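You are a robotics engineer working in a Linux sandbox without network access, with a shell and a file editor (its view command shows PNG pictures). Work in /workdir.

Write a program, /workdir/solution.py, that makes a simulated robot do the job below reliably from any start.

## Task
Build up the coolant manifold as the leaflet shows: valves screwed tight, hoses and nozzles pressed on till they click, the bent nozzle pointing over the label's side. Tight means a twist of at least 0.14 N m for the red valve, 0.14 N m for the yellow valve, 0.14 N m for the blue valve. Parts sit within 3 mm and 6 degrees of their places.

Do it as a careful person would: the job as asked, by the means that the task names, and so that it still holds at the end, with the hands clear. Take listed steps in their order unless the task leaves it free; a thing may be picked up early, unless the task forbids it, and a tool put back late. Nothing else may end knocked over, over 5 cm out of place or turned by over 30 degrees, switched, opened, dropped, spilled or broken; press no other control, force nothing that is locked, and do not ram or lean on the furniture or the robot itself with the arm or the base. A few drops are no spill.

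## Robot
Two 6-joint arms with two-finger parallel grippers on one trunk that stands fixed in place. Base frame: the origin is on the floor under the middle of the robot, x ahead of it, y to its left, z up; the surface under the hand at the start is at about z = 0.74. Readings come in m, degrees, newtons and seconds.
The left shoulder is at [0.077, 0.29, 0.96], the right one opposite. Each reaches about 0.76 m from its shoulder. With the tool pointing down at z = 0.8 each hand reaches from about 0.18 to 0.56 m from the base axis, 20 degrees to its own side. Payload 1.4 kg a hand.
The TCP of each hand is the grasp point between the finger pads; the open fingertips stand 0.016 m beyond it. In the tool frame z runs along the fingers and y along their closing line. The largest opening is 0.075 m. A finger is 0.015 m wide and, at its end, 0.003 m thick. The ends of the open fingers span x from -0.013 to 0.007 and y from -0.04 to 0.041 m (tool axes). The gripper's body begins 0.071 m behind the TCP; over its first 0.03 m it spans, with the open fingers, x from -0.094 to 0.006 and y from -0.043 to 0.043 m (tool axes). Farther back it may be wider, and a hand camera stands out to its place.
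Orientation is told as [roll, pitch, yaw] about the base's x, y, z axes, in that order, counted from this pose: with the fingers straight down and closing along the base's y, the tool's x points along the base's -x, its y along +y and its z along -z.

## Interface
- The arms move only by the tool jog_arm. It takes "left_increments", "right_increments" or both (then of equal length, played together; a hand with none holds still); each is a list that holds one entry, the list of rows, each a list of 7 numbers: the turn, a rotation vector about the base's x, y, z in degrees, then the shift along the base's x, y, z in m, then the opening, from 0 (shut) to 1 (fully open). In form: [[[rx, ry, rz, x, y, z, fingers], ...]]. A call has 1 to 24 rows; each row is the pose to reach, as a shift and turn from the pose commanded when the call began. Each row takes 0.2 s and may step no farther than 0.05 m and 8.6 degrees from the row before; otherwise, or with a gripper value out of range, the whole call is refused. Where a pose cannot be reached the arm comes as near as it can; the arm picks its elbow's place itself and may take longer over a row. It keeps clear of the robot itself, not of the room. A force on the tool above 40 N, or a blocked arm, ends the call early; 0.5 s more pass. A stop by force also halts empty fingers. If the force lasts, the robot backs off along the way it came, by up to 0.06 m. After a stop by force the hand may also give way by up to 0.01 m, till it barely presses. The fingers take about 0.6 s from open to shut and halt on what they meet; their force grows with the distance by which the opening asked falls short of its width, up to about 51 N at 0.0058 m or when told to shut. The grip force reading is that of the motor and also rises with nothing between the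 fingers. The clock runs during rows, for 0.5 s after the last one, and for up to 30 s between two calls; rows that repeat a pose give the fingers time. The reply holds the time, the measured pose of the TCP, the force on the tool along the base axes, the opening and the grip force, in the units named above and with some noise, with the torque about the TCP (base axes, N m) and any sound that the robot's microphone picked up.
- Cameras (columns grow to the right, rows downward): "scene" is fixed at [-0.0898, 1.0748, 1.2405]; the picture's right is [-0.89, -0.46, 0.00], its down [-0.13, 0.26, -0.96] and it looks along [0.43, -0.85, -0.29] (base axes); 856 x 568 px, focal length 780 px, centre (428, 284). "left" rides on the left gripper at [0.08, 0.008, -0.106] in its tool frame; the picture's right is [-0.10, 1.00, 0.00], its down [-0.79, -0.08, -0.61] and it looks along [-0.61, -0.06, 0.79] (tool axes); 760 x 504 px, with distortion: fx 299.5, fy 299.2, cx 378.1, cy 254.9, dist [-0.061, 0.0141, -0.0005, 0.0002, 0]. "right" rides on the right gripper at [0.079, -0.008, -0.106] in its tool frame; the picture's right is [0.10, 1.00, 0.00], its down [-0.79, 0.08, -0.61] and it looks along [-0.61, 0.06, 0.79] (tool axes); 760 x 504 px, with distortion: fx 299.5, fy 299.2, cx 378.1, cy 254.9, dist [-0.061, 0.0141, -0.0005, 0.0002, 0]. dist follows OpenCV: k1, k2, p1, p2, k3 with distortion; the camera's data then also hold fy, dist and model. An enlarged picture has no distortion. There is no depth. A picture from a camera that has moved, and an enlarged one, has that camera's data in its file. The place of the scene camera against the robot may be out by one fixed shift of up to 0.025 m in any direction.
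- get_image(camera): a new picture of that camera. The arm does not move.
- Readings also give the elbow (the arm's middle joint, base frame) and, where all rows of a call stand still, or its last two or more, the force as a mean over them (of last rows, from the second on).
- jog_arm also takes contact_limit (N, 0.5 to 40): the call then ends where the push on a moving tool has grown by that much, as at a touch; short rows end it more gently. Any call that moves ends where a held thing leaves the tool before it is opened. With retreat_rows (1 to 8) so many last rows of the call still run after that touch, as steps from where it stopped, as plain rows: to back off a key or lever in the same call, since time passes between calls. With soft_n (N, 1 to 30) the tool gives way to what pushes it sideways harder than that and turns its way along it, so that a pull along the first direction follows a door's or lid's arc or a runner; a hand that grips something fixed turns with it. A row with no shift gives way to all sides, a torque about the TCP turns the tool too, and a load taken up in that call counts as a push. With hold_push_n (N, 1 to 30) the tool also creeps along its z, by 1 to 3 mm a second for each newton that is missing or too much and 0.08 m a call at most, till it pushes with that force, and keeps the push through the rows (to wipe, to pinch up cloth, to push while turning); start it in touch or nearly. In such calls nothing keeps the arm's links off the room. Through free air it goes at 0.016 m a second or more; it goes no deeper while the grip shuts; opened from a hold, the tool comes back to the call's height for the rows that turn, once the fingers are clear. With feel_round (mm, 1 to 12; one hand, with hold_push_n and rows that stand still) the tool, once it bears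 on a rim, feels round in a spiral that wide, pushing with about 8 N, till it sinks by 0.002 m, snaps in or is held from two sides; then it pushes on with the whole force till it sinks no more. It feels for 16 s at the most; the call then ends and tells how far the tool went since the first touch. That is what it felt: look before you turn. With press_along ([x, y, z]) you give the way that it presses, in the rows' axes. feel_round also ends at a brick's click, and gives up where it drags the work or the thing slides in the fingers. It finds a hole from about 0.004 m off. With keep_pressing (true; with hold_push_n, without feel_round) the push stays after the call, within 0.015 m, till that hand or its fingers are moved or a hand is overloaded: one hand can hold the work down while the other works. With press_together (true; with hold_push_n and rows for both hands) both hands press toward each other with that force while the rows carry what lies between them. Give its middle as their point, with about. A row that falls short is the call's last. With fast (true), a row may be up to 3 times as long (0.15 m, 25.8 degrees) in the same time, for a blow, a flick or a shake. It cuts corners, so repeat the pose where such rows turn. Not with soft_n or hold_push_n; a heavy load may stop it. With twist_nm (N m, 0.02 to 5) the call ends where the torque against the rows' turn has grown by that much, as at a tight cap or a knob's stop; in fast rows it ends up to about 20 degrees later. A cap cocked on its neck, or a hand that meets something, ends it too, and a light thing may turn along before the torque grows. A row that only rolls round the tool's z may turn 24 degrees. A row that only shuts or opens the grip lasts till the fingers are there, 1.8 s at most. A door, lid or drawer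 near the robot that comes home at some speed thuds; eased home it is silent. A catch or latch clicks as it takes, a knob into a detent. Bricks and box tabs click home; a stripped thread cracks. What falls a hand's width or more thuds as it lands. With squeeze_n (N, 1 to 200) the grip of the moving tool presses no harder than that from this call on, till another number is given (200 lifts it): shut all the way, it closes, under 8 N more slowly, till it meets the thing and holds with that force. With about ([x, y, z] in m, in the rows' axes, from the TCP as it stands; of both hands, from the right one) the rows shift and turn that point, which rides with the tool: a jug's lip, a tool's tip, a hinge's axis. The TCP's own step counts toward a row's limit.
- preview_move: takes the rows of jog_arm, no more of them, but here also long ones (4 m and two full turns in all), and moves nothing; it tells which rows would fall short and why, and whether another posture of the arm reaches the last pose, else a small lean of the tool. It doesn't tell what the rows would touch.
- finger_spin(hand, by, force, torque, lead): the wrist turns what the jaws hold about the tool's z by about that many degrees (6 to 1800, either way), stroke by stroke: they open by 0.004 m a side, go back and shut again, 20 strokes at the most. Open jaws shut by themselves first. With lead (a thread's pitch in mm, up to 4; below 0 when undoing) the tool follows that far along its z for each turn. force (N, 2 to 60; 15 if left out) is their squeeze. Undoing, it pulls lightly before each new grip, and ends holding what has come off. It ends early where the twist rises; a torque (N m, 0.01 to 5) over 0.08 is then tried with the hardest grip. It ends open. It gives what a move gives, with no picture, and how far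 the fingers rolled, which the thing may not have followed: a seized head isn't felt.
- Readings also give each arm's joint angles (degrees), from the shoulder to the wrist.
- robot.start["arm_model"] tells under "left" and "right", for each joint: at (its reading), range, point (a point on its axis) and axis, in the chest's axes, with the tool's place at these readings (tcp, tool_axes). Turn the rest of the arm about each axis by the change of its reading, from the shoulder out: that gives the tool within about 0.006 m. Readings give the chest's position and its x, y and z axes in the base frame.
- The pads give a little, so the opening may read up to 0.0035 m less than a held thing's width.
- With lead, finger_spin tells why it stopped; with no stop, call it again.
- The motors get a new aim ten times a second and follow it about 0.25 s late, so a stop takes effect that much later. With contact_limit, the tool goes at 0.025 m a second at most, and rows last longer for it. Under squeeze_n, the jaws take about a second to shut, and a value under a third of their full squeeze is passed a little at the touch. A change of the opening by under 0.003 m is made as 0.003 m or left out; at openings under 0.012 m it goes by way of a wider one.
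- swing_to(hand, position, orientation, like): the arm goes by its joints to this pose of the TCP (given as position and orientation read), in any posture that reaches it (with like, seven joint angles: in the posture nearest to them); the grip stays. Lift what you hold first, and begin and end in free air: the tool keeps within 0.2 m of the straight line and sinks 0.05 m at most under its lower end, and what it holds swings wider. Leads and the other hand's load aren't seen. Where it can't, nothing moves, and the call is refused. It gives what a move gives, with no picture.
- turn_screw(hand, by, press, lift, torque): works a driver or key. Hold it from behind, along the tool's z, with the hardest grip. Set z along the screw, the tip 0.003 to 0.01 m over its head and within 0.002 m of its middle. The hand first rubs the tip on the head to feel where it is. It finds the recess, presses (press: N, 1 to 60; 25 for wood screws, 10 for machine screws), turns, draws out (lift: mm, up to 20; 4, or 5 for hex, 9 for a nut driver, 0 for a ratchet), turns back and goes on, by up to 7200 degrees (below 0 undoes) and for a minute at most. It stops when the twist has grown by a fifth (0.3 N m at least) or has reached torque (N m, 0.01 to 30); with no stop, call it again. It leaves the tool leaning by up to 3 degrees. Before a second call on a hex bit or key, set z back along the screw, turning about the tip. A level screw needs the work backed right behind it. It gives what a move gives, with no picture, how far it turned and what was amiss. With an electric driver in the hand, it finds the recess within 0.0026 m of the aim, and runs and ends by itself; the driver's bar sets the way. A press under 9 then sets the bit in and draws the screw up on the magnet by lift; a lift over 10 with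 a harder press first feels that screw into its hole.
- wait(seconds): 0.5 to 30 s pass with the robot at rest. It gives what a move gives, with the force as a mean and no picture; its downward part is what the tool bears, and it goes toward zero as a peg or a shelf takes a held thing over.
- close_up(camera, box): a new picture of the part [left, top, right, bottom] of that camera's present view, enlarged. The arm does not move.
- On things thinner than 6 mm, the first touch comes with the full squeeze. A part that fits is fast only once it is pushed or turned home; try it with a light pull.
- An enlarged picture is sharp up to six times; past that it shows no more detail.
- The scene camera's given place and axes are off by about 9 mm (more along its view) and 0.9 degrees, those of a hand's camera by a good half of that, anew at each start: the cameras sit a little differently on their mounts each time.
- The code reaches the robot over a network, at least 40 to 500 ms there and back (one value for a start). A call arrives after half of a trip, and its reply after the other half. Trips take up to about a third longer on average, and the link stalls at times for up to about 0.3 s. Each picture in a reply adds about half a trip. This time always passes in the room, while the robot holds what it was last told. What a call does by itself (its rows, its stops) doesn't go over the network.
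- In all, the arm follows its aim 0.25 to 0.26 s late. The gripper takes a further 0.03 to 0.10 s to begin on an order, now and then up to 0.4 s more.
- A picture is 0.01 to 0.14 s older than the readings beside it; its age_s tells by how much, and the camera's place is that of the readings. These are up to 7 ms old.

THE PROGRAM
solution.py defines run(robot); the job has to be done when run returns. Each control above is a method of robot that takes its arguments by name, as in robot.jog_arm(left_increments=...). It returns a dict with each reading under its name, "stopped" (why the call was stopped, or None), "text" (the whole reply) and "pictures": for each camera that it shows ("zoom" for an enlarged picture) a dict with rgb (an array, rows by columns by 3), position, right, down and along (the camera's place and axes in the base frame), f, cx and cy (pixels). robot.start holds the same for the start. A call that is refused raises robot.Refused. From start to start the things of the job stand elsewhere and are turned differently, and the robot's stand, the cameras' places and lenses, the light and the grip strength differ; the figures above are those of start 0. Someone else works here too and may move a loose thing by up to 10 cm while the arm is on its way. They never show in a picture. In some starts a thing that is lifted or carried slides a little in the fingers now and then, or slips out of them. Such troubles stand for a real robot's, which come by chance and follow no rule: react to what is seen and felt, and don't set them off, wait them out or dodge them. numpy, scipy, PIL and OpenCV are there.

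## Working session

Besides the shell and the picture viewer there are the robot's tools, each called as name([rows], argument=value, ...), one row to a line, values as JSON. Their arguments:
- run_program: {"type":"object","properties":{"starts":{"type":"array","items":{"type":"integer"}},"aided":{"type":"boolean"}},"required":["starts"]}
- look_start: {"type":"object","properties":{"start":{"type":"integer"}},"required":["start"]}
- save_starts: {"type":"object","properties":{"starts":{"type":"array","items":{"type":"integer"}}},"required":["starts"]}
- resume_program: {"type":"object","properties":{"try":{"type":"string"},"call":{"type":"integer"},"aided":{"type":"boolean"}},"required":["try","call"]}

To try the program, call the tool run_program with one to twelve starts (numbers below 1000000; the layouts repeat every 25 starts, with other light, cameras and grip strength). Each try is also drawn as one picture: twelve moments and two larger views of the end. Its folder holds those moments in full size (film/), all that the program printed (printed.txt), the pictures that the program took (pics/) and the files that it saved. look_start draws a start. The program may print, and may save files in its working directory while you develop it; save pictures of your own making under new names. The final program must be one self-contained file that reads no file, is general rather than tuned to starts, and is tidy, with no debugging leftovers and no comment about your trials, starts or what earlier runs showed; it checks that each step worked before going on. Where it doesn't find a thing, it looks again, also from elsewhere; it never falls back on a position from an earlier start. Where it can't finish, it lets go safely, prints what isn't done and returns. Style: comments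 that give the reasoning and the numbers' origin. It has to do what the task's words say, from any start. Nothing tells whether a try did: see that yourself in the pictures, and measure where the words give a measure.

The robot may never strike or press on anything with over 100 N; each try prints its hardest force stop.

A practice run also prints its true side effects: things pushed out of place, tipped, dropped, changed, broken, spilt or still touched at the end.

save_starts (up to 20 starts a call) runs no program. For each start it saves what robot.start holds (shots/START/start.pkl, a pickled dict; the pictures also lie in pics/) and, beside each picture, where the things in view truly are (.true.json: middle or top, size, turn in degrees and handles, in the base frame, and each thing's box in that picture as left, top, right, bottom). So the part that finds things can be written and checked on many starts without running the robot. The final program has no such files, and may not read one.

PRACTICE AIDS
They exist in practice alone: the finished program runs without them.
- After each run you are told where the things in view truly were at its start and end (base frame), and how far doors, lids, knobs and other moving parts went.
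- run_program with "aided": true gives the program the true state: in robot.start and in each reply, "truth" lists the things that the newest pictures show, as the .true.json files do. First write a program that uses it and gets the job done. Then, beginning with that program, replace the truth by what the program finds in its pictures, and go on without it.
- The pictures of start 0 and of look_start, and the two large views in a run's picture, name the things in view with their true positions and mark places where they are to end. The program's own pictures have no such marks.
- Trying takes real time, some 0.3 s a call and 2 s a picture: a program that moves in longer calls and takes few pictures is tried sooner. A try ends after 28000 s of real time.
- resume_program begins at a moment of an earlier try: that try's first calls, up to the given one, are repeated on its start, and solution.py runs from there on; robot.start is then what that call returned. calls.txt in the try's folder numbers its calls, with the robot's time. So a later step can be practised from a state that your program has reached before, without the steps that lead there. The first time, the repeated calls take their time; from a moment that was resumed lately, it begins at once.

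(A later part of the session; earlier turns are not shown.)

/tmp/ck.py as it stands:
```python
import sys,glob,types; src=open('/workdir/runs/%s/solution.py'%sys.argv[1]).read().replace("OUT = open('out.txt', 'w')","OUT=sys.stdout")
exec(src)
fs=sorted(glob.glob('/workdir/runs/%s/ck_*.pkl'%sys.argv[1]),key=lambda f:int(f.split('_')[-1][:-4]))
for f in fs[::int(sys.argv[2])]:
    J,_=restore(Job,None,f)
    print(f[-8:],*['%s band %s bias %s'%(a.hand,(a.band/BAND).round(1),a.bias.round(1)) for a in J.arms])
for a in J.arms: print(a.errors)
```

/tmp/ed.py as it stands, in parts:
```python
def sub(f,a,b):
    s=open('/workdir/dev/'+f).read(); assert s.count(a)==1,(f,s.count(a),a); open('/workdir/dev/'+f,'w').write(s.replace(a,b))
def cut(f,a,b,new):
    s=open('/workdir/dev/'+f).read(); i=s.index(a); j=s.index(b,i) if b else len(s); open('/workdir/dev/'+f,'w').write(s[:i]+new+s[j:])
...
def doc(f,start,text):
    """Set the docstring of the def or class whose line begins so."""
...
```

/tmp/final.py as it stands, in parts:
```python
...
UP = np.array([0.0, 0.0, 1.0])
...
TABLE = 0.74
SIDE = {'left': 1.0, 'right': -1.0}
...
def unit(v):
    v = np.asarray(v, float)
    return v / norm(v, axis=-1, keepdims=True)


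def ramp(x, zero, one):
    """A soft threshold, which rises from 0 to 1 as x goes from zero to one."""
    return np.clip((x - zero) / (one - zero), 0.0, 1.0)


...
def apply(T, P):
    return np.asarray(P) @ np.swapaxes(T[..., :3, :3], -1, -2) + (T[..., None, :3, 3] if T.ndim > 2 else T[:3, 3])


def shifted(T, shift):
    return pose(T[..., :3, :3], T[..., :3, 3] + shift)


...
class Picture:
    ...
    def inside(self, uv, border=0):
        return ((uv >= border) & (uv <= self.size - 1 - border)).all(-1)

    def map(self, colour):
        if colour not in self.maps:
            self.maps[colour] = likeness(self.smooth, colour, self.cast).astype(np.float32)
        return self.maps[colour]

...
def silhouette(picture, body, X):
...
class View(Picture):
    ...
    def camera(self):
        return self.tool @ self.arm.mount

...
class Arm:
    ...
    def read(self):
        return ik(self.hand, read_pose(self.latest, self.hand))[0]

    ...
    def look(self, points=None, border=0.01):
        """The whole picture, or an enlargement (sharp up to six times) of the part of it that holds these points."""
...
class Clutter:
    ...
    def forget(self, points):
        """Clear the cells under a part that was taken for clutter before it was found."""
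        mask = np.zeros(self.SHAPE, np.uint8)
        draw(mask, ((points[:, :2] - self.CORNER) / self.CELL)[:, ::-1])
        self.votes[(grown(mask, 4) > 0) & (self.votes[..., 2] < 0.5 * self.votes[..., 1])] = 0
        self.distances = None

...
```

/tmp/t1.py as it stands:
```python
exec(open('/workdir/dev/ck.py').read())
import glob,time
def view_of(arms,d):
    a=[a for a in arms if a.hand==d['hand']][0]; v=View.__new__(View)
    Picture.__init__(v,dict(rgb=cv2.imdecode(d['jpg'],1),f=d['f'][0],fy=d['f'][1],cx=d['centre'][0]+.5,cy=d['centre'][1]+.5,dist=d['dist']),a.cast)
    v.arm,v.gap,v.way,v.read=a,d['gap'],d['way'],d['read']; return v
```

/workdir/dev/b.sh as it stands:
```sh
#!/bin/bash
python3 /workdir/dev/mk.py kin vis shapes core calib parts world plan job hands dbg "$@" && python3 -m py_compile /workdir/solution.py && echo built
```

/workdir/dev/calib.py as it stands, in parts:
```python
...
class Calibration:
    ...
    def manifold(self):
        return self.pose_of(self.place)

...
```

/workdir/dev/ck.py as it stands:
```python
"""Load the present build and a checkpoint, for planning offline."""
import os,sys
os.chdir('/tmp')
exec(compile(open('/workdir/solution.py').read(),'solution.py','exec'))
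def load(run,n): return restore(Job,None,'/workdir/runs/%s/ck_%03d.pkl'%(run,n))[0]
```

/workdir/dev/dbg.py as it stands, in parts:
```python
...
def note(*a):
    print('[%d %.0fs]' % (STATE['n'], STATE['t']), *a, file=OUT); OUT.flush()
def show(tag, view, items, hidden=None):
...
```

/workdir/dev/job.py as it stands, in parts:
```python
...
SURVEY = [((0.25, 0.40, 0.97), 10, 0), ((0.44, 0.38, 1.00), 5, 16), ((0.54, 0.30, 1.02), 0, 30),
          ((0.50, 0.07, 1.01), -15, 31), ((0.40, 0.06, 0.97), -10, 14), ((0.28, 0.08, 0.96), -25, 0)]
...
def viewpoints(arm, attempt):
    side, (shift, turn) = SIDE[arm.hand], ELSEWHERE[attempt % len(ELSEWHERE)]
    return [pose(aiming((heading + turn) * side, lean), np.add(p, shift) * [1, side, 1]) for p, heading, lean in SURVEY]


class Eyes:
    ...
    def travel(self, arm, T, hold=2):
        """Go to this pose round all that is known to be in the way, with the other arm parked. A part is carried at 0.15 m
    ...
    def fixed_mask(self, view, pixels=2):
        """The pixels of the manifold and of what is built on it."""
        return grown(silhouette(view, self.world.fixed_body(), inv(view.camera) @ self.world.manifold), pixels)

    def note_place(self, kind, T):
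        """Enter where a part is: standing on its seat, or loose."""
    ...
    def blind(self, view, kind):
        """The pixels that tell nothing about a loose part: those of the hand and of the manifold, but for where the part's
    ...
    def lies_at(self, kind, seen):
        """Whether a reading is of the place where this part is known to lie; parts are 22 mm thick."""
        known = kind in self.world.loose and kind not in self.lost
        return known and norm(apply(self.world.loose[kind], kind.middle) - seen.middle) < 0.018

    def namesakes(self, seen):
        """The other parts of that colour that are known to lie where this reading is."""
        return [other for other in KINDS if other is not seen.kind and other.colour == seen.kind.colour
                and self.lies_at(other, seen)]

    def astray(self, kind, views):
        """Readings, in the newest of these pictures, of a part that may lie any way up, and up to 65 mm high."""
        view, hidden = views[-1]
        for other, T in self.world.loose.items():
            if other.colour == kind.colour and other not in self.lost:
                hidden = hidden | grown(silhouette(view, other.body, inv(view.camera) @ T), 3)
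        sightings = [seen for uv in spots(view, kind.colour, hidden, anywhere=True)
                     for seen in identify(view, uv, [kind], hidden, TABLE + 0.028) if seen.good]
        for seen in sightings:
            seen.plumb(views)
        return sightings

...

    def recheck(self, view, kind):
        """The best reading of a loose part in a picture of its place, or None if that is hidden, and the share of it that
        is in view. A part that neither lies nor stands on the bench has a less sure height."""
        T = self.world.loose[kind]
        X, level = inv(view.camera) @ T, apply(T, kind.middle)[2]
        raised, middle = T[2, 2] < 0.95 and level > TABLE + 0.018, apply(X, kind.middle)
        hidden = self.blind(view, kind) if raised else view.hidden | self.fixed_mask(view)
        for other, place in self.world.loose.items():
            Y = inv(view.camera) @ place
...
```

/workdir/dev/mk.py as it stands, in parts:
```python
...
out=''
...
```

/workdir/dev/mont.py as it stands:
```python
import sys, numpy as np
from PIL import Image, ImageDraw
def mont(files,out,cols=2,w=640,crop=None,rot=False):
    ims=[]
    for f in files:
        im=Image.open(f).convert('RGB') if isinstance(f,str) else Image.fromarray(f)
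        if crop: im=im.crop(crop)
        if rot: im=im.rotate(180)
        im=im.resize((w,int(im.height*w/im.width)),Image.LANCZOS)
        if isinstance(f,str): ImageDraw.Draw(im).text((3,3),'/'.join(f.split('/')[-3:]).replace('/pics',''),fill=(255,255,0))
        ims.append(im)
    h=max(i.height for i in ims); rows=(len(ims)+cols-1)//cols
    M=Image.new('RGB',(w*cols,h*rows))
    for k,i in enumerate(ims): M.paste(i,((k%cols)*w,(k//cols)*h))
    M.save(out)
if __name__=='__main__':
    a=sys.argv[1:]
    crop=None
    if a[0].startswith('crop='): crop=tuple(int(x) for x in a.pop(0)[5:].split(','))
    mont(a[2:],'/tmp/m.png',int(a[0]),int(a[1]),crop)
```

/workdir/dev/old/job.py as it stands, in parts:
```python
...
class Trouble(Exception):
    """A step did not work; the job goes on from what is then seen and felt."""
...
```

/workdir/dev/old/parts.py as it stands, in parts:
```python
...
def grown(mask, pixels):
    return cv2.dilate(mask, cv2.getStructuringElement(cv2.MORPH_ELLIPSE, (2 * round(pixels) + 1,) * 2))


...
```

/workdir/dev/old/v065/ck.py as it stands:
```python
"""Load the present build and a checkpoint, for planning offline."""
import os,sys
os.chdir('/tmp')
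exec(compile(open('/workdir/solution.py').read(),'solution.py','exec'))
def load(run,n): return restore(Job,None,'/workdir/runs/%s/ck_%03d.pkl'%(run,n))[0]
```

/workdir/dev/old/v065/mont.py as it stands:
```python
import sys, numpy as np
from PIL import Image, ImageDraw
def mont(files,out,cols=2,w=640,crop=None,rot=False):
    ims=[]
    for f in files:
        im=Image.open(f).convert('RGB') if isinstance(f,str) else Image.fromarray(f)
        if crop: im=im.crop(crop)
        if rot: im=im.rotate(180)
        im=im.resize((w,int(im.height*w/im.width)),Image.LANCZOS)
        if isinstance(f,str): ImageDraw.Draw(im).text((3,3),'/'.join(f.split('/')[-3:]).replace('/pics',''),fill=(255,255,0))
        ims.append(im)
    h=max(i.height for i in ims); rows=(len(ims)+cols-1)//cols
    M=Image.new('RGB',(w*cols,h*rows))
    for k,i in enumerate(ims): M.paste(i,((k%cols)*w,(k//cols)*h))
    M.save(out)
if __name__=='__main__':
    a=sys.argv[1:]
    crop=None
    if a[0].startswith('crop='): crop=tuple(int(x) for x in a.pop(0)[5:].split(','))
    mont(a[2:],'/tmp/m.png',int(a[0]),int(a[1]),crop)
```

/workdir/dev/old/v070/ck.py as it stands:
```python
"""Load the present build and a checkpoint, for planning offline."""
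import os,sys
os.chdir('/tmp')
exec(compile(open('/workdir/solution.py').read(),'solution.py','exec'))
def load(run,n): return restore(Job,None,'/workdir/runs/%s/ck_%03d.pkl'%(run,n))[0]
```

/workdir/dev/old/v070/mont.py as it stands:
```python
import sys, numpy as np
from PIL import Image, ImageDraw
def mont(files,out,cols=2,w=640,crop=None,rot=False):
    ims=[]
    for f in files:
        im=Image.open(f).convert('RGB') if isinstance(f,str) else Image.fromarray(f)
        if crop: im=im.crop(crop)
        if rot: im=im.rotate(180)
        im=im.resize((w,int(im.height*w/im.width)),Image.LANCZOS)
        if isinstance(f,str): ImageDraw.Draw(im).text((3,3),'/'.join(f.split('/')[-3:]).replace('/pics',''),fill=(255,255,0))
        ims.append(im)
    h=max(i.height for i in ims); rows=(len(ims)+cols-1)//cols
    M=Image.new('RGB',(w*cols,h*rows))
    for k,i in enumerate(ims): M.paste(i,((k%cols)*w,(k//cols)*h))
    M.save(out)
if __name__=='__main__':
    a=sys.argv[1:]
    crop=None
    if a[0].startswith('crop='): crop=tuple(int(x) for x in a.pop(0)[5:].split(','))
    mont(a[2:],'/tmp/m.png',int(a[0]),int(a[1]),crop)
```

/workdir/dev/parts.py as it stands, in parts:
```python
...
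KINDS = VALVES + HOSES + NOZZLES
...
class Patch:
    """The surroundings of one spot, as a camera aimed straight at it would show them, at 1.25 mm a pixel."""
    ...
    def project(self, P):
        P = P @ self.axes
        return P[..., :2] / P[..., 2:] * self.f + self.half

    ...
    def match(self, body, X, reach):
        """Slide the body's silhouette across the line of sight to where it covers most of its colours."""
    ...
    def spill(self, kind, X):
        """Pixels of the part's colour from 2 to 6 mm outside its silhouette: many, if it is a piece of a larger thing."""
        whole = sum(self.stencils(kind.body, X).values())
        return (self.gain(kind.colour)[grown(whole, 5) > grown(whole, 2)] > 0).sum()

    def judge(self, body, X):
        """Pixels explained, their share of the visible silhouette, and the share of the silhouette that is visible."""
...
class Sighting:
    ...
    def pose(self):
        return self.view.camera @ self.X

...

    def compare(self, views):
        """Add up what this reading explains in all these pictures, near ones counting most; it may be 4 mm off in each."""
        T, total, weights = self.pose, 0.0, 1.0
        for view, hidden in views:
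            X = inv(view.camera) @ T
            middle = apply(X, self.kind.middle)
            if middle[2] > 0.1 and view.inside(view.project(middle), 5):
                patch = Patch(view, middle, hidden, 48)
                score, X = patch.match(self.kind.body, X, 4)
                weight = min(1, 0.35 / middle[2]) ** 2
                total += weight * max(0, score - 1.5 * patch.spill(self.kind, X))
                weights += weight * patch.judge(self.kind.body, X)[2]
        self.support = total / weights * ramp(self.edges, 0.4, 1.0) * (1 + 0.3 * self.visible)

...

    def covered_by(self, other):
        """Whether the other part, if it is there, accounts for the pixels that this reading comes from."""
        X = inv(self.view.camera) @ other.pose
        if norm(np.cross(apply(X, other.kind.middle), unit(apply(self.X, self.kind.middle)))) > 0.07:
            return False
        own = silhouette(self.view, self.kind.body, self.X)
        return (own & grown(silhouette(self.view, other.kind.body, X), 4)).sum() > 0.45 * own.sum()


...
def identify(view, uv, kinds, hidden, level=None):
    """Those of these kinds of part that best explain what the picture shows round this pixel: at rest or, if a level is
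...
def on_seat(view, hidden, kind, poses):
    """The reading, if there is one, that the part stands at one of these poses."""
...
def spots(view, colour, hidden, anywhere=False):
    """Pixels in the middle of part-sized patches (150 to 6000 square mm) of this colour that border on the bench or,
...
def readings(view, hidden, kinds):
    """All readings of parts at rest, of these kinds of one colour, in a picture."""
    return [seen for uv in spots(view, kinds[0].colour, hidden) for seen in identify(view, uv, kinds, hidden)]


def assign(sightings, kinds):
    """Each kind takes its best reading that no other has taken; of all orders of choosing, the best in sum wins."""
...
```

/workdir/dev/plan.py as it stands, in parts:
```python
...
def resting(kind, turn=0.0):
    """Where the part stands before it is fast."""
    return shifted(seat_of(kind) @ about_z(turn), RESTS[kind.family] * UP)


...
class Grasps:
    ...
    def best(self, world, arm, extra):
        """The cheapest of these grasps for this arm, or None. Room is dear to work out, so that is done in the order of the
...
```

View /tmp/m.png

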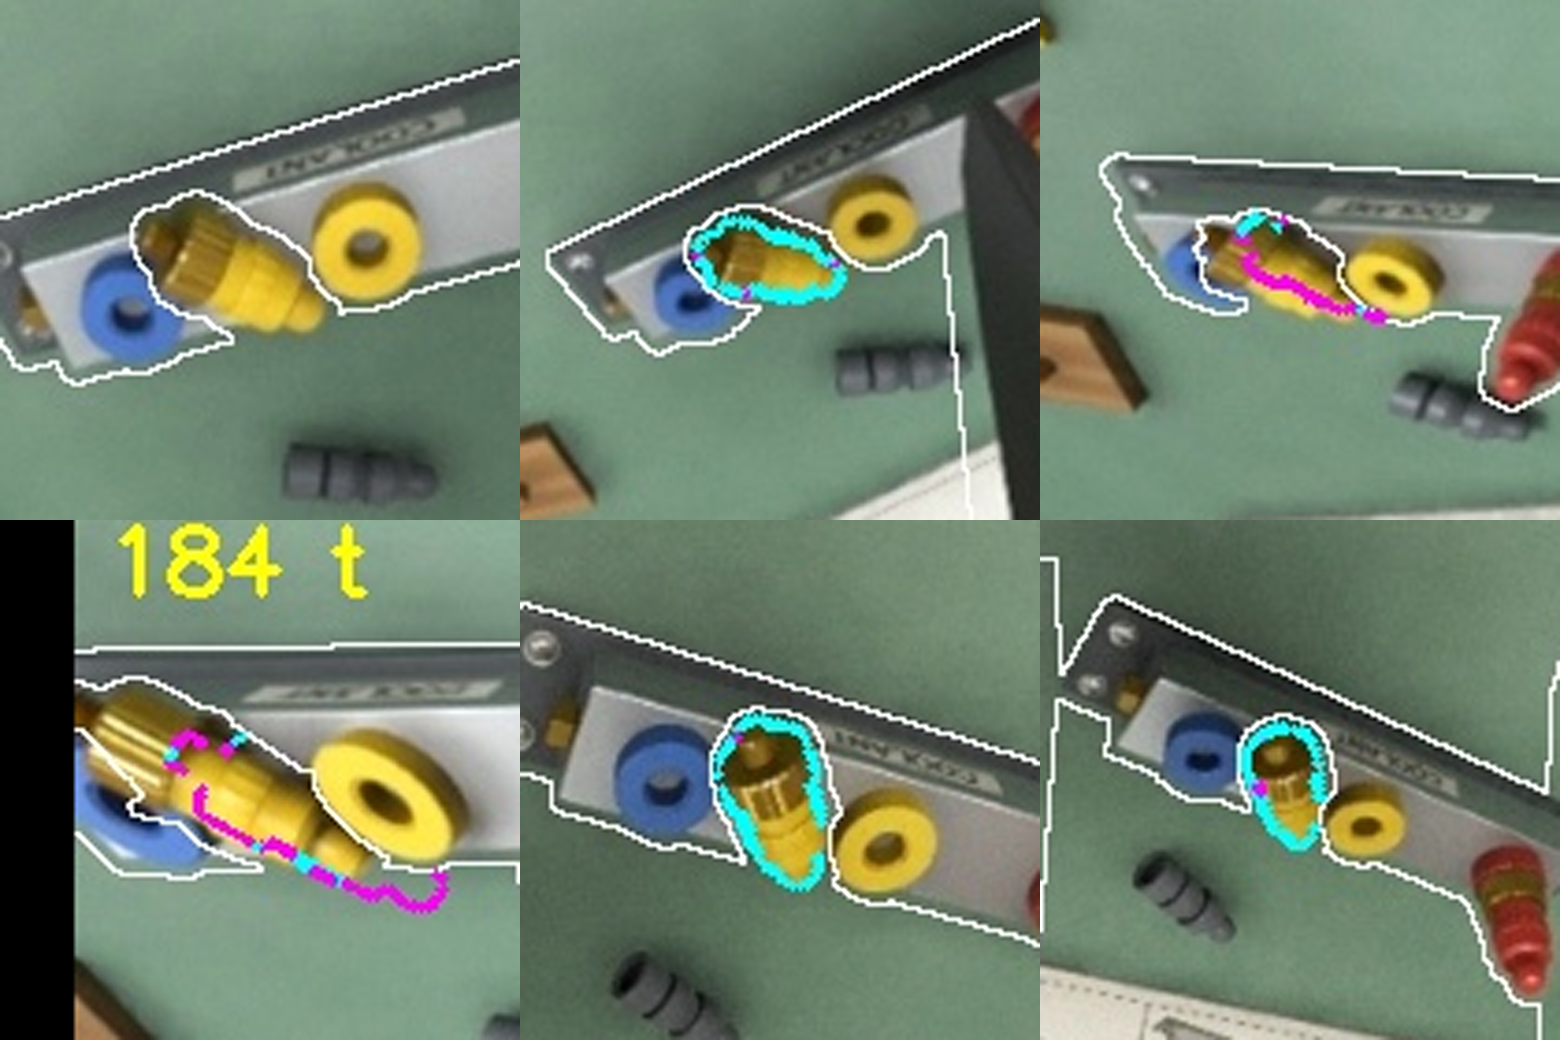

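```bash
cd /workdir/dev; cat > /tmp/e2.py <<'EOF'
exec(open('/tmp/ed.py').read())
cut('parts.py','    def compare(self, views):','    def covered_by(','''    def compare(self, views, reach=4):
        """Add up what this reading explains in all these pictures, near ones counting most; it may be so many pixels off in
        each. Its support is the mean over those that show its place."""
        T, total, weights = self.pose, 0.0, 1.0
        for view, hidden in views:
            X = inv(view.camera) @ T
            middle = apply(X, self.kind.middle)
            if middle[2] > 0.1 and view.inside(view.project(middle), 5):
                patch = Patch(view, middle, hidden, 48)
                score, X = patch.match(self.kind.body, X, reach)
                weight = min(1, 0.35 / middle[2]) ** 2
                total += weight * max(0, score - 1.5 * patch.spill(self.kind, X))
                weights += weight * patch.judge(self.kind.body, X)[2]
        self.support = total / weights * ramp(self.edges, 0.4, 1.0) * (1 + 0.3 * self.visible)
        return total

    def plumb(self, views):
        """Move this reading along its line of sight, to the height at which the other pictures bear it out best."""
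        X, eye = self.X, self.view.camera[2, 3]
        middle, depth, tries = apply(X, self.kind.middle), eye - self.middle[2], []
        for level in TABLE + np.arange(0.008, 0.065, 0.004):
            self.X = shifted(X, middle * ((eye - level) / depth - 1))
            tries.append((self.compare(views, 1), self.X))
        self.X = max(tries, key=lambda tried: tried[0])[1]
        self.compare(views)

''')
cut('job.py','    def astray(','    def recheck(','''    def astray(self, kind, view):
        """Readings of a part that may lie any way up, and on or against something; with the pixels that were left out."""
        hidden = self.blind(view, kind)
        for other, T in self.world.loose.items():
            if other.colour == kind.colour and other not in self.lost:
                hidden |= grown(silhouette(view, other.body, inv(view.camera) @ T), 3)
        return [seen for uv in spots(view, kind.colour, hidden, anywhere=True)
                for seen in identify(view, uv, [kind], hidden, TABLE + 0.028) if seen.good], hidden

    def seek(self, kind, pictures):
        """After each of these pictures from the second on, the best reading so far of a lost part; it may also have stayed
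        on its seat. A reading counts a quarter more where that part is known to lie, and an odd way of lying has to be a
        quarter better than a plain one."""
        alike = [other for other in KINDS if other.colour == kind.colour and other not in self.world.built]
        seats = [self.world.manifold @ resting(kind, turn) for turn in range(0, 1 if kind.round else 360, 30)]
        plain, plain_views, odd, odd_views = [], [], [], []
        for view in pictures:
            plain_views.append((view, view.hidden | self.fixed_mask(view)))
            plain += readings(*plain_views[-1], alike) + on_seat(*plain_views[-1], kind, seats)
            more, hidden = self.astray(kind, view)
            odd_views.append((view, hidden))
            odd = sorted(odd, key=lambda seen: -seen.support)[:4] + more
            show('search', view, [(kind.body, seen.X) for seen in more], hidden)
            for seen in plain:
                seen.compare(plain_views)
                seen.support *= 1.25 if self.lies_at(seen.kind, seen) else 1
            for seen in odd:
                seen.plumb(odd_views)
                seen.support /= 1.25
            if len(plain_views) > 1:
                yield assign(plain + odd, alike).get(kind)

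    def tour(self, spot, attempt):
        """Pictures of the whole bench, those that show this spot best first."""
        for arm in sorted(self.arms, key=lambda arm: -SIDE[arm.hand] * spot[1]):
            arm.opening = 1.0
            poses = [shifted(T, 0.03 * UP) for T in viewpoints(arm, attempt)]
            for T in sorted(poses, key=lambda T: -unit(apply(inv(T @ arm.mount), spot)) @ unit([0, -0.25, 1])):
                self.travel(arm, T, hold=3)
                yield arm.look()

    def search(self, kind):
        """Look for a part that is not where it was. It takes a reading that explains half a nozzle's pixels (80); only
        after a round in vain may that be where another part was thought to lie."""
        spot = self.last_seen.setdefault(kind, self.world.manifold[:3, 3])
        for seen in self.seek(kind, self.tour(spot, self.vain[kind])):
            if seen and seen.good and seen.support > 80 and (self.vain[kind] or not self.namesakes(seen)):
                note('found', kind.name, 1000 * seen.middle, 1000 * (seen.middle - spot), np.round([seen.cover, seen.edges, seen.support], 2), 'tilt', round(np.degrees(np.arccos(seen.pose[2, 2]))))
                self.lost.update(self.namesakes(seen))
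                self.note_place(kind, seen.pose)
                return self.world.clutter.forget(apply(seen.pose, kind.points))
        self.vain[kind] += 1
        raise Trouble('the %s is nowhere to be seen' % kind.name)

''')
EOF
python3 /tmp/e2.py && ./b.sh y2
cat > /tmp/t3.py <<'EOF'
exec(open('/tmp/t1.py').read())
run,ck,k=sys.argv[1],int(sys.argv[2]),int(sys.argv[3]); kind=KINDS[k]
J=load(run,ck); print(kind.name,[x.name for x in J.lost])
fs=[f for f in sorted(glob.glob(f'/workdir/runs/{run}/d*_search.pkl')) if int(f.split('/')[-1][1:].split('_')[0])>ck][:int(sys.argv[4])]
def pics():
    for f in fs:
        STATE['n']=int(f.split('/')[-1][1:].split('_')[0]); yield view_of(J.arms,pickle.load(open(f,'rb')))
t=time.time()
for seen in J.seek(kind,pics()):
    print(STATE['n'],round(time.time()-t,1),seen and (seen.good,np.round([seen.cover,seen.edges,seen.visible,seen.support],2),1000*seen.middle,seen.pose[:3,2],J.namesakes(seen))); t=time.time()
EOF
rm -f /tmp/v*_t.jpg; python3 /tmp/t3.py 070_start820 173 1 12; python3 /tmp/t3.py 070_start808 380 3 6
```

```text
built
yellow valve ['yellow valve']
178 3.2 (np.True_, array([  0.77,   0.87,   1.  , 345.12]), array([472.49,  19.72, 760.  ]), array([0.38, 0.73, 0.57]), [])
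180 0.5 (np.True_, array([  0.77,   0.87,   1.  , 345.12]), array([472.49,  19.72, 760.  ]), array([0.38, 0.73, 0.57]), [])
182 0.9 (np.True_, array([  0.73,   0.9 ,   1.  , 379.16]), array([468.58,  20.22, 772.  ]), array([ 0.8 ,  0.56, -0.2 ]), [])
184 2.3 (np.True_, array([  0.73,   0.9 ,   1.  , 412.82]), array([465.34,  21.42, 776.  ]), array([ 0.8 ,  0.56, -0.2 ]), [])
186 1.0 (np.True_, array([  0.73,   0.9 ,   1.  , 412.82]), array([465.34,  21.42, 776.  ]), array([ 0.8 ,  0.56, -0.2 ]), [])
190 3.4 (np.True_, array([  0.78,   0.97,   1.  , 481.7 ]), array([463.9,  25.2, 776. ]), array([ 0.77,  0.64, -0.1 ]), [])
192 3.2 (np.True_, array([  0.78,   0.97,   1.  , 481.92]), array([463.9,  25.2, 776. ]), array([ 0.77,  0.64, -0.1 ]), [])
194 2.1 (np.True_, array([  0.78,   0.97,   1.  , 481.92]), array([463.9,  25.2, 776. ]), array([ 0.77,  0.64, -0.1 ]), [])
196 1.8 (np.True_, array([  0.78,   0.97,   1.  , 478.27]), array([463.9,  25.2, 776. ]), array([ 0.77,  0.64, -0.1 ]), [])
198 1.7 (np.True_, array([  0.78,   0.97,   1.  , 478.27]), array([463.9,  25.2, 776. ]), array([ 0.77,  0.64, -0.1 ]), [])
200 1.7 (np.True_, array([  0.78,   0.97,   1.  , 478.27]), array([463.9,  25.2, 776. ]), array([ 0.77,  0.64, -0.1 ]), [])
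long hose ['long hose']
387 3.0 (np.True_, array([  0.77,   1.  ,   0.88, 417.6 ]), array([ 553.28, -125.61,  784.93]), array([-0.01, -0.  ,  1.  ]), [])
389 1.4 (np.True_, array([  0.77,   1.  ,   0.88, 417.6 ]), array([ 553.28, -125.61,  784.93]), array([-0.01, -0.  ,  1.  ]), [])
391 4.6 (np.True_, array([  0.77,   1.  ,   0.88, 600.75]), array([ 553.28, -125.61,  784.93]), array([-0.01, -0.  ,  1.  ]), [])
395 2.7 (np.True_, array([  0.77,   1.  ,   0.88, 600.75]), array([ 553.28, -125.61,  784.93]), array([-0.01, -0.  ,  1.  ]), [])
397 3.2 (np.True_, array([  0.77,   1.  ,   0.88, 651.48]), array([ 553.28, -125.61,  784.93]), array([-0.01, -0.  ,  1.  ]), [])
```

```bash
cd /workdir/dev; cat > /tmp/e3.py <<'EOF'
exec(open('/tmp/ed.py').read())
sub('job.py','''            if len(plain_views) > 1:
                yield assign(plain + odd, alike).get(kind)''','''            best = assign(plain + odd, alike).get(kind)
            if best and len(plain_views) > (len(SURVEY) if best in odd else 1):
                yield best''')
sub('job.py','if seen and seen.good and seen.support > 80','if seen.good and seen.support > 80')
doc('job.py','def seek(','''The best readings of a lost part as these pictures come in; it may also have stayed on its seat. A reading counts
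a quarter more where that part is known to lie. A plain way of lying takes two pictures; an odd one has to be a quarter better, and takes pictures from both hands.''')
sub('parts.py','tries.append((self.compare(views, 1), self.X))','tries.append((self.compare([pair for pair in views if pair[0] is not self.view], 1), self.X))')
EOF
python3 /tmp/e3.py && ./b.sh y2;  python3 /tmp/t3.py 070_start820 173 1 12; cd /workdir/runs; grep -H " found " 06[0-9]_*/out.txt 070_*/out.txt | cut -c1-170 | wc -l;  grep -H " found " 06[0-9]_*/out.txt 070_*/out.txt | cut -c1-170 | head -50
```

```text
built
yellow valve ['yellow valve']
190 10.2 (np.True_, array([  0.78,   0.97,   1.  , 481.7 ]), array([463.9,  25.2, 776. ]), array([ 0.77,  0.64, -0.1 ]), [])
192 2.8 (np.True_, array([  0.78,   0.97,   1.  , 481.92]), array([463.9,  25.2, 776. ]), array([ 0.77,  0.64, -0.1 ]), [])
194 2.1 (np.True_, array([  0.78,   0.97,   1.  , 481.92]), array([463.9,  25.2, 776. ]), array([ 0.77,  0.64, -0.1 ]), [])
196 1.7 (np.True_, array([  0.78,   0.97,   1.  , 478.27]), array([463.9,  25.2, 776. ]), array([ 0.77,  0.64, -0.1 ]), [])
198 1.6 (np.True_, array([  0.78,   0.97,   1.  , 478.27]), array([463.9,  25.2, 776. ]), array([ 0.77,  0.64, -0.1 ]), [])
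200 1.6 (np.True_, array([  0.78,   0.97,   1.  , 478.27]), array([463.9,  25.2, 776. ]), array([ 0.77,  0.64, -0.1 ]), [])
78
060_start600/out.txt:[596 1103s] found fan nozzle [454.46  73.13 895.34] [-1.76 -0.06  5.64] [  0.74   0.96 254.96]
060_start600/out.txt:[606 1120s] found fan nozzle [454.3   72.98 895.05] [-0.16 -0.15 -0.29] [  0.77   0.96 240.32]
060_start604/out.txt:[424 851s] found medium hose [ 689.76 -363.69  750.71] [12.88  8.24 -0.53] [  0.57   0.72 231.33]
060_start610/out.txt:[608 1193s] found jet nozzle [ 750.27 -214.85  747.89] [-1.02 -3.49  4.23] [  0.79   1.   174.19]
060_start610/out.txt:[612 1198s] found jet nozzle [ 749.28 -212.82  747.16] [-0.99  2.03 -0.73] [  0.79   0.98 176.45]
060_start613/out.txt:[409 871s] found medium hose [ 800.84 -345.07  750.53] [ 63.82 -28.98   0.77] [  0.74   0.9  287.89]
060_start616/out.txt:[481 1084s] found jet nozzle [ 297.05 -252.1   748.18] [ -0.66 -22.43 -44.52] [  0.84   1.   341.84]
060_start622/out.txt:[260 622s] found blue valve [403.65 352.73 752.42] [  66.61   10.97 -138.75] [  0.71   0.88 257.35]
060_start623/out.txt:[468 950s] found jet nozzle [266.18 154.69 749.12] [-2.93 34.47 -0.34] [  0.89   1.   365.28]
060_start623/out.txt:[505 1013s] found jet nozzle [477.99 243.55 925.61] [-2.29 -0.16  4.23] [  0.74   0.97 128.26]
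060_start623/out.txt:[621 1211s] found bent nozzle [480.13  94.97 904.68] [-0.49  2.62  5.64] [  0.86   1.   270.85]
063_start604/out.txt:[425 851s] found medium hose [ 683.13 -366.31  752.61] [6.24 5.62 1.38] [  0.55   0.67 187.99]
064_start609/out.txt:[250 516s] found blue valve [252.12  28.82 751.49] [-48.5  116.32 -63.73] [  0.56   0.94 305.64]
064_start609/out.txt:[620 1142s] found bent nozzle [ 528.05 -102.96  909.24] [ 35.41 -28.8   68.61] [  0.83   0.95 185.55]
064_start619/out.txt:[629 1265s] found fan nozzle [ 499.66 -190.96  749.37] [  28.72   24.8  -144.73] [  0.89   0.98 496.02]
064_start620/out.txt:[82 183s] found red valve [419.3  163.52 751.96] [  16.17 -115.39 -124.52] [  0.81   0.95 450.48]
064_start620/out.txt:[409 920s] found short hose [575.98 -27.92 750.07] [  2.73 -67.02   0.26] [  0.65   0.88 367.79]
064_start620/out.txt:[431 964s] found short hose [610.77 -39.41 749.75] [ 30.05 -11.12   2.15] [  0.71   0.87 382.36]
064_start635/out.txt:[589 1172s] found jet nozzle [ 435.76 -236.58  747.6 ] [ 11.62  72.66 -73.3 ] [  0.82   1.   312.8 ]
064_start638/out.txt:[79 153s] found red valve [340.05  90.51 751.88] [ -9.16 -11.94 -63.54] [  0.71   0.97 377.96]
064_start638/out.txt:[197 403s] found yellow valve [271.99 -83.2  752.62] [-32.81  48.28  -8.59] [  0.8    0.91 469.58]
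064_start638/out.txt:[420 874s] found short hose [ 440.98 -255.39  749.62] [  12.01   -6.   -138.99] [  0.81   0.75 286.08]
065_start704/out.txt:[351 831s] found short hose [394.05  43.7  750.78] [-46.56  48.51   0.28] [  0.79   0.87 398.33]
065_start704/out.txt:[405 932s] found medium hose [ 676.1  -371.52  750.81] [-0.15  0.5  -0.47] [  0.73   0.74 242.92]
065_start708/out.txt:[83 198s] found red valve [334.75 171.04 752.5 ] [-87.31 -64.61 -75.  ] [  0.69   0.93 308.82]
065_start708/out.txt:[395 953s] found short hose [ 199.23 -358.87  751.73] [-71.77 -40.19   0.73] [  0.91   0.59 132.07]
065_start714/out.txt:[103 234s] found red valve [413.24 316.84 752.81] [ 24.25  58.05 -81.9 ] [  0.76   0.85 344.43]
065_start714/out.txt:[415 1001s] found short hose [645.17 -77.96 748.58] [35.38 -7.    1.15] [  0.75   0.93 299.61]
065_start714/out.txt:[434 1041s] found short hose [657.19 -80.84 748.75] [ 12.94 -12.66 -39.86] [  0.75   0.9  328.08]
065_start714/out.txt:[688 1587s] found bent nozzle [ 427.18 -132.31  749.94] [  7.37 170.3  -48.84] [  0.99   0.85 276.89]
065_start722/out.txt:[293 619s] found blue valve [461.61 -11.47 806.57] [-1.09 -1.73  2.86] [  0.76   0.9  278.38]
065_start722/out.txt:[309 643s] found blue valve [461.64 -13.98 805.55] [ 0.03 -2.5  -1.02] [  0.75   0.89 271.51]
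065_start722/out.txt:[325 670s] found blue valve [462.86 -12.63 806.48] [1.23 1.35 0.93] [  0.79   0.95 180.39]
065_start722/out.txt:[376 825s] found medium hose [535.33 -63.16 750.77] [ 26.06 -63.94   0.68] [  0.61   0.91 368.12]
065_start722/out.txt:[539 1100s] found medium hose [371.49 136.56 750.28] [ -17.59  173.2  -174.52] [  0.75   0.96 416.9 ]
065_start722/out.txt:[664 1342s] found fan nozzle [ 277.8  -127.33  747.72] [  9.99 -13.47 -68.41] [  0.91   1.   522.43]
065_start723/out.txt:[481 889s] found jet nozzle [ 811.44 -254.57  747.63] [ 83.85 -20.58   2.89] [  0.67   1.   177.65]
065_start723/out.txt:[485 894s] found jet nozzle [ 812.82 -253.58  747.45] [ 1.37  0.98 -0.18] [  0.69   0.98 185.83]
065_start723/out.txt:[489 898s] found jet nozzle [ 811.39 -251.89  747.48] [-1.43  1.7   0.04] [  0.69   1.   193.74]
068_start809/out.txt:[350 781s] found short hose [ 492.55 -245.81  750.84] [ 66.55 -44.04   0.58] [  0.84   0.75 208.05]
068_start812/out.txt:[265 568s] found blue valve [362.69 -61.55 751.4 ] [ -80.88   -1.76 -201.91] [  0.82   0.98 395.24]
068_start812/out.txt:[572 1162s] found fan nozzle [ 529.36 -269.08  749.37] [  40.81  -48.35 -216.21] [  0.81   0.62 114.88]
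068_start812/out.txt:[578 1188s] found fan nozzle [ 527.89 -270.56  749.38] [-1.47 -1.49  0.01] [  0.83   0.63 120.1 ]
068_start812/out.txt:[584 1216s] found fan nozzle [ 527.5  -270.69  749.34] [-0.39 -0.13 -0.04] [  0.83   0.65 130.55]
068_start812/out.txt:[590 1243s] found fan nozzle [ 528.05 -269.19  749.33] [ 0.55  1.5  -0.01] [  0.82   0.63 124.72]
068_start812/out.txt:[596 1270s] found fan nozzle [ 528.35 -270.78  749.37] [ 0.3  -1.59  0.04] [  0.82   0.67 137.89]
068_start812/out.txt:[602 1296s] found fan nozzle [ 527.62 -270.73  749.4 ] [-0.73  0.05  0.03] [  0.83   0.65 134.13]
068_start812/out.txt:[608 1321s] found fan nozzle [ 527.81 -269.32  749.36] [ 0.2   1.41 -0.05] [  0.83   0.63 120.55]
068_start812/out.txt:[614 1343s] found fan nozzle [ 527.42 -269.07  749.35] [-0.4   0.25 -0.01] [  0.83   0.73 173.31]
068_start812/out.txt:[620 1371s] found fan nozzle [ 527.98 -268.87  749.23] [ 0.57  0.2  -0.12] [  0.81   0.63 120.73]
```

```bash
cat > /tmp/t4.py <<'EOF'
exec(open('/tmp/t1.py').read())
import re
def num(f): return int(re.findall(r'\d+',f.split('/')[-1])[0])
runs=sorted(r.split('/')[-1] for p in sys.argv[1:] for r in glob.glob('/workdir/runs/'+p))
for run in runs:
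    if not os.path.exists(f'/workdir/runs/{run}/out.txt'): continue
    cks=sorted(num(f) for f in glob.glob(f'/workdir/runs/{run}/ck_*.pkl')); done=[]
    for line in open(f'/workdir/runs/{run}/out.txt'):
        m=re.match(r'\[(\d+) \d+s\] found (\w+ \w+) \[([^\]]*)\]',line)
        if not m: continue
        n=int(m[1]); kind=[k for k in KINDS if k.name==m[2]][0]; P=np.array(m[3].split(),float)
        if any(norm(P-Q)<8 for Q in done): continue
        done.append(P)
        ck=max([c for c in cks if c<n],default=None)
        if ck is None: continue
        J=load(run,ck)
        fs=[f for f in sorted(glob.glob(f'/workdir/runs/{run}/d*_search.pkl'),key=num) if ck<num(f)<=n]
        t=time.time(); got=None; cnt=[0]
        def pics():
            for f in fs: cnt[0]+=1; yield view_of(J.arms,pickle.load(open(f,'rb')))
        for seen in J.seek(kind,pics()):
            if seen.good and seen.support>80 and not J.namesakes(seen): got=seen; break
        print(run,n,kind.name,len(fs),cnt[0],'%.0fs'%(time.time()-t),got and (1000*got.middle-P,round(got.support)),P if not got or norm(1000*got.middle-P)>6 else '',flush=True)
EOF
cd /tmp; (python3 t4.py '064_*' '068_*' '070_*' > r1.txt 2>&1 &  python3 t4.py '065_*' '060_*' > r2.txt 2>&1; wait); cat r1.txt r2.txt
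```

```text
064_start609 250 blue valve 2 2 1s None [252.12  28.82 751.49]
064_start609 620 bent nozzle 3 3 2s (array([0.11, 0.03, 0.01]), 192) 
064_start619 629 fan nozzle 2 2 5s (array([ 0.58, -2.23, -1.33]), 491) 
064_start620 82 red valve 2 2 2s (array([ 0.04,  0.22, -0.03]), 446) 
064_start620 409 short hose 2 2 3s (array([ 0.07, -0.04, -0.07]), 338) 
064_start620 431 short hose 2 2 3s (array([ 0.33,  0.07, -0.34]), 356) 
064_start635 589 jet nozzle 2 2 1s (array([0.64, 3.38, 0.72]), 279) 
064_start638 79 red valve 2 2 1s (array([-0.16,  0.1 ,  0.42]), 353) 
064_start638 197 yellow valve 2 2 2s (array([-0.02, -0.43,  0.27]), 428) 
064_start638 420 short hose 2 2 4s (array([-1.37, -0.7 ,  0.56]), 339) 
068_start809 350 short hose 2 2 2s (array([ 0.86, -0.33, -0.92]), 186) 
068_start812 265 blue valve 2 2 1s (array([0.09, 0.1 , 0.02]), 360) 
068_start812 572 fan nozzle 2 2 2s None [ 529.36 -269.08  749.37]
068_start814 571 bent nozzle 2 2 5s (array([-1.32, -3.9 , -0.85]), 288) 
068_start819 346 short hose 2 2 4s (array([-0.09, -0.58,  0.53]), 308) 
068_start823 470 jet nozzle 2 2 1s (array([-0.19, -0.37, -0.04]), 198) 
068_start823 503 jet nozzle 2 2 1s (array([-0.28,  0.16,  0.07]), 202) 
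068_start823 517 jet nozzle 2 2 1s (array([-0.26, -0.23,  0.08]), 219) 
070_start804 349 short hose 2 2 3s (array([ 0.46,  0.51, -0.78]), 372) 
070_start805 344 blue valve 2 2 2s (array([ 0.12, -0.03, -0.31]), 227) 
070_start805 502 short hose 2 2 2s (array([-0.02,  0.03,  0.02]), 423) 
070_start808 104 red valve 2 2 2s (array([-0.07,  0.03,  0.22]), 378) 
070_start808 405 long hose 9 2 3s (array([104.25, 302.79,  33.64]), 418) [ 449.03 -428.4   751.29]
070_start808 447 long hose 2 2 5s (array([131.4 , 276.62, -43.74]), 86) [ 548.46 -115.59  794.59]
070_start808 456 long hose 2 2 5s (array([ 12.49,  -2.43, -13.54]), 432) [ 542.88 -123.9   798.31]
070_start808 462 long hose 2 2 4s (array([ 13.32,   8.  , -10.78]), 253) [528.61  70.92 797.91]
070_start808 473 long hose 2 2 5s (array([ 15.52, -10.76, -13.04]), 471) [ 538.22 -114.24  797.09]
070_start808 585 long hose 2 2 4s (array([-0.57,  0.18,  0.49]), 145) 
070_start808 610 long hose 5 2 3s (array([ 56.95,  34.4 , -78.79]), 265) [485.87  45.27 865.86]
070_start848 528 jet nozzle 2 2 0s (array([ 0.01,  0.03, -0.09]), 244) 
060_start600 596 fan nozzle 2 2 4s (array([ 0.05, -0.05,  0.05]), 250) 
060_start604 424 medium hose 2 2 3s None [ 689.76 -363.69  750.71]
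060_start610 608 jet nozzle 2 2 1s (array([ 0.59,  0.17, -0.82]), 175) 
060_start613 409 medium hose 2 2 2s (array([ 0.18, -0.  , -0.07]), 289) 
060_start616 481 jet nozzle 2 2 1s (array([-0.06, -0.06, -0.02]), 342) 
060_start622 260 blue valve 2 2 1s (array([-0.18, -0.09,  0.1 ]), 233) 
060_start623 468 jet nozzle 2 2 1s (array([-0.01,  0.  , -0.26]), 358) 
060_start623 505 jet nozzle 2 2 0s (array([-0.09,  0.07, -0.15]), 129) 
060_start623 621 bent nozzle 4 4 5s (array([0.  , 0.03, 0.07]), 265) 
065_start704 351 short hose 2 2 2s (array([-0.05, -0.18,  0.32]), 381) 
065_start704 405 medium hose 5 5 8s None [ 676.1  -371.52  750.81]
065_start708 83 red valve 2 2 1s (array([-0.13,  0.2 ,  0.28]), 279) 
065_start708 395 short hose 2 2 1s (array([ 0.11, -0.05,  0.03]), 112) 
065_start714 103 red valve 2 2 2s (array([ 0.29,  0.19, -0.46]), 336) 
065_start714 415 short hose 2 2 2s (array([ 0.28,  0.01, -0.24]), 329) 
065_start714 434 short hose 2 2 3s (array([-0.01,  0.05, -0.  ]), 335) 
065_start714 688 bent nozzle 2 2 6s (array([-0.7 ,  0.01, -1.06]), 279) 
065_start722 293 blue valve 2 2 2s (array([-0.04, -0.06, -0.04]), 255) 
065_start722 376 medium hose 2 2 5s None [535.33 -63.16 750.77]
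065_start722 539 medium hose 2 2 2s (array([ 0.05,  0.12, -0.11]), 418) 
065_start722 664 fan nozzle 2 2 4s (array([ 0.31, -0.18, -0.82]), 518) 
065_start723 481 jet nozzle 2 2 0s (array([-0.3 , -0.05, -0.07]), 165) 
```

```bash
cat > /tmp/t5.py <<'EOF'
exec(open('/tmp/t1.py').read())
import re
def num(f): return int(re.findall(r'\d+',f.split('/')[-1])[0])
real=assign
def assign(S,kinds):
    o=real(S,kinds)
    for s in sorted(S,key=lambda s:-s.support)[:6]: print('     ',s.kind.name,s.good,np.round([s.cover,s.edges,s.visible,s.support],2),1000*s.middle,s.pose[:3,2],'*'*(s in o.values()))
    print()
    return o
for run,n,k in (('064_start609',250,2),('060_start604',424,5),('065_start704',405,5),('065_start722',376,5)):
    kind=KINDS[k]; ck=max(c for c in map(num,glob.glob(f'/workdir/runs/{run}/ck_*.pkl')) if c<n); J=load(run,ck)
    fs=[f for f in sorted(glob.glob(f'/workdir/runs/{run}/d*_search.pkl'),key=num) if ck<num(f)<=n]
    print(run,kind.name)
    STATE['n']=n
    list(J.seek(kind,(view_of(J.arms,pickle.load(open(f,'rb'))) for f in fs)))
EOF
cd /tmp; python3 t5.py
```

```text
064_start609 blue valve
      blue valve False [  0.54   0.95   1.   311.76] [252.06  28.65 751.84] [-0.67  0.73 -0.12] *
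      blue valve True [  0.58   0.91   1.   246.57] [252.26  30.8  748.  ] [-0.63  0.75 -0.23] 
      bent nozzle True [  0.96   0.73   0.75 184.76] [ 414.08 -113.83  748.95] [-0.88 -0.44 -0.17] *

      bent nozzle True [  0.96   0.95   1.   503.83] [ 412.64 -112.63  749.39] [-0.89 -0.43 -0.12] *
      blue valve False [  0.54   0.95   1.   311.76] [252.06  28.65 751.84] [-0.67  0.73 -0.12] *
      bent nozzle True [  0.96   0.73   0.75 287.73] [ 414.08 -113.83  748.95] [-0.88 -0.44 -0.17] 
      blue valve True [  0.58   0.91   1.   246.57] [252.26  30.8  748.  ] [-0.63  0.75 -0.23] 

060_start604 medium hose
      medium hose True [  0.78   0.93   1.   167.46] [ 692.93 -363.31  748.  ] [ 0.91  0.22 -0.36] *
      medium hose True [  0.75   0.84   1.   150.2 ] [ 681.47 -367.74  748.  ] [-0.92 -0.25  0.3 ] 
      medium hose True [  0.79   0.81   1.   121.52] [ 679.78 -368.84  748.  ] [ 0.37 -0.2  -0.9 ] 
      medium hose True [  0.55   0.7    1.   101.81] [ 688.35 -363.98  751.58] [ 0.93  0.35 -0.05] 
      medium hose True [ 0.65  0.64  0.72 90.75] [522.23 -26.88 748.  ] [-0.6  -0.8   0.01] 
      medium hose True [ 0.67  0.63  0.77 88.02] [526.34 -21.75 748.  ] [ 0.01 -0.2   0.98] 

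      medium hose True [  0.78   0.93   1.   323.29] [ 677.27 -363.84  764.  ] [ 0.91  0.22 -0.36] *
      medium hose True [  0.75   0.84   1.   296.24] [ 677.68 -367.82  752.  ] [-0.92 -0.25  0.3 ] 
      medium hose True [  0.77   0.83   1.   290.57] [ 680.74 -366.6   748.  ] [-0.92 -0.25  0.31] 
      medium hose True [  0.55   0.7    1.   213.05] [ 688.35 -363.98  751.58] [ 0.93  0.35 -0.05] 
      medium hose True [  0.73   0.65   1.   155.15] [ 684.4  -362.95  752.  ] [ 0.91  0.25 -0.33] 
      medium hose True [  0.79   0.81   1.   144.85] [ 676.01 -368.92  752.  ] [ 0.37 -0.2  -0.9 ] 

065_start704 medium hose
      medium hose True [  0.64   0.82   1.   124.44] [ 682.15 -368.21  748.  ] [-0.92 -0.26  0.29] *
      medium hose True [  0.59   0.83   1.   124.32] [ 689.74 -365.02  748.  ] [ 0.92  0.27 -0.28] 
      medium hose True [  0.72   0.68   0.72 106.49] [527.53 -23.93 748.  ] [ 0.59  0.8  -0.02] 
      medium hose True [ 0.65  0.78  1.   86.56] [ 681.84 -369.24  748.  ] [ 0.39 -0.24 -0.89] 
      medium hose True [ 0.66  0.61  0.68 84.58] [522.28 -29.94 748.  ] [-0.15  0.01 -0.99] 
      medium hose True [ 0.69  0.59  0.73 74.73] [522.71 -29.83 748.  ] [-0.62 -0.79  0.01] 

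      medium hose True [  0.64   0.82   1.   266.36] [ 682.15 -368.21  748.  ] [-0.92 -0.26  0.29] *
      medium hose True [  0.59   0.83   1.   251.93] [ 685.8  -365.07  752.  ] [ 0.92  0.27 -0.28] 
      medium hose True [  0.74   0.75   1.   223.88] [ 680.84 -366.25  748.  ] [-0.92 -0.25  0.3 ] 
      medium hose True [  0.59   0.65   1.   152.12] [ 675.98 -367.81  749.  ] [-0.92 -0.39  0.03] 
      medium hose False [  0.49   0.63   1.   149.81] [ 689.71 -364.18  750.87] [ 0.93  0.37 -0.05] 
      medium hose True [  0.67   0.64   1.   130.16] [ 676.62 -367.52  748.  ] [-0.02 -0.48 -0.88] 

      medium hose True [  0.64   0.82   1.   271.87] [ 682.15 -368.21  748.  ] [-0.92 -0.26  0.29] *
      medium hose True [  0.59   0.83   1.   258.43] [ 685.8  -365.07  752.  ] [ 0.92  0.27 -0.28] 
      medium hose True [  0.74   0.75   1.   228.14] [ 680.84 -366.25  748.  ] [-0.92 -0.25  0.3 ] 
      medium hose True [  0.59   0.65   1.   150.61] [ 675.98 -367.81  749.  ] [-0.92 -0.39  0.03] 
      medium hose False [  0.49   0.63   1.   150.  ] [ 689.71 -364.18  750.87] [ 0.93  0.37 -0.05] 
      medium hose False [  0.4    0.62   1.   128.67] [ 673.75 -371.74  750.65] [-0.91 -0.4   0.03] 

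      medium hose True [  0.64   0.82   1.   299.85] [ 678.29 -368.22  752.  ] [-0.92 -0.26  0.29] *
      medium hose True [  0.59   0.83   1.   289.5 ] [ 685.8  -365.07  752.  ] [ 0.92  0.27 -0.28] 
      medium hose True [  0.62   0.76   1.   246.27] [ 674.   -366.39  756.  ] [-0.93 -0.21  0.29] 
      medium hose True [  0.74   0.75   1.   244.9 ] [ 674.79 -364.77  756.  ] [-0.92 -0.25  0.3 ] 
      medium hose True [  0.59   0.65   1.   171.85] [ 675.98 -367.81  749.  ] [-0.92 -0.39  0.03] 
      medium hose False [  0.49   0.63   1.   170.56] [ 689.71 -364.18  750.87] [ 0.93  0.37 -0.05] 

      medium hose True [  0.64   0.82   1.   340.04] [ 678.29 -368.22  752.  ] [-0.92 -0.26  0.29] *
      medium hose True [  0.59   0.83   1.   338.06] [ 685.8  -365.07  752.  ] [ 0.92  0.27 -0.28] 
      medium hose True [  0.68   0.84   0.74 329.65] [ 676.58 -368.53  752.  ] [-0.93 -0.23  0.29] 
      medium hose True [  0.62   0.76   1.   279.61] [ 674.   -366.39  756.  ] [-0.93 -0.21  0.29] 
      medium hose True [  0.74   0.75   1.   277.07] [ 674.79 -364.77  756.  ] [-0.92 -0.25  0.3 ] 
      medium hose True [  0.73   0.77   0.7  253.68] [ 676.14 -371.58  751.  ] [-0.81 -0.59  0.01] 

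065_start722 medium hose
      medium hose True [  0.68   0.76   1.   224.52] [535.6  -63.97 750.55] [-0.47 -0.88  0.01] *
      medium hose True [  0.6    0.76   1.   183.28] [536.76 -65.07 748.  ] [-0.69 -0.59  0.43] 
      medium hose True [  0.57   0.75   1.   177.7 ] [536.02 -66.38 748.  ] [-0.2  -0.93 -0.3 ] 
      medium hose True [  0.68   0.75   1.   111.64] [540.74 -56.56 748.  ] [-0.7  -0.22  0.68] 
      medium hose True [  0.57   0.65   1.   104.49] [537.71 -61.87 748.  ] [0.06 0.91 0.42] 
      short hose True [  0.76   0.6    1.   102.32] [538.61 -56.89 751.02] [-0.48 -0.88  0.01] 

      medium hose False [  0.53   0.9    0.75 337.88] [535.56 -63.53 750.47] [-0.48 -0.88  0.03] *
      medium hose False [  0.53   0.88   0.75 319.54] [535.1  -63.56 750.85] [-0.48 -0.88  0.03] 
      medium hose True [  0.68   0.76   1.   259.54] [535.6  -63.97 750.55] [-0.47 -0.88  0.01] 
      medium hose True [  0.6    0.76   1.   215.21] [536.76 -65.07 748.  ] [-0.69 -0.59  0.43] 
      short hose True [  0.64   0.82   0.72 213.91] [539.07 -57.14 751.84] [0.51 0.86 0.01] 
      medium hose True [  0.57   0.75   1.   205.27] [536.02 -66.38 748.  ] [-0.2  -0.93 -0.3 ] 
```

```bash
cd /workdir/runs/065_start704; ls v39[0-9]* v40* v41*; grep -n "medium" out.txt | cut -c1-200 | head; python3 /workdir/dev/mont.py 3 600 $(ls v39[0-9]_s* v40*_s* | head -9)
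```

```text
v392_gauge.jpg
v392_seat.jpg
v395_sight.jpg
v397_search.jpg
v399_search.jpg
v401_search.jpg
v403_search.jpg
v405_search.jpg
v407_sight.jpg
v411_sight.jpg
218:[393 907s] next medium hose None 7.5
220:[395 913s] sight medium hose False [0.36 0.35 1.  ] [ 4.7 13.4 -0.2] tilt 83 z 751.1
221:[395 913s] TROUBLE the medium hose is not where it was
222:[405 932s] found medium hose [ 676.1  -371.52  750.81] [-0.15  0.5  -0.47] [  0.73   0.74 242.92]
223:[405 932s] next medium hose None 5.9
225:[407 938s] sight medium hose True [0.7  0.71 1.  ] [1.8 5.2 1. ] tilt 76 z 751.8
227:[411 945s] sight medium hose True [0.71 0.91 1.  ] [-0.8  2.8  1.1] tilt 75 z 752.9
228:[411 945s] pick medium hose right cost 15.4 gap 0.053 slant 12 lean 45 skew 30 q [-9. 74. 43. 32. -6. 12.]
234:[428 977s] lay medium hose [ 420.   -320.    751.01] heading 105 q [ 14.  42. 110.  32.  46.  89.]
236:[435 993s] next medium hose 1.7 0.2
```

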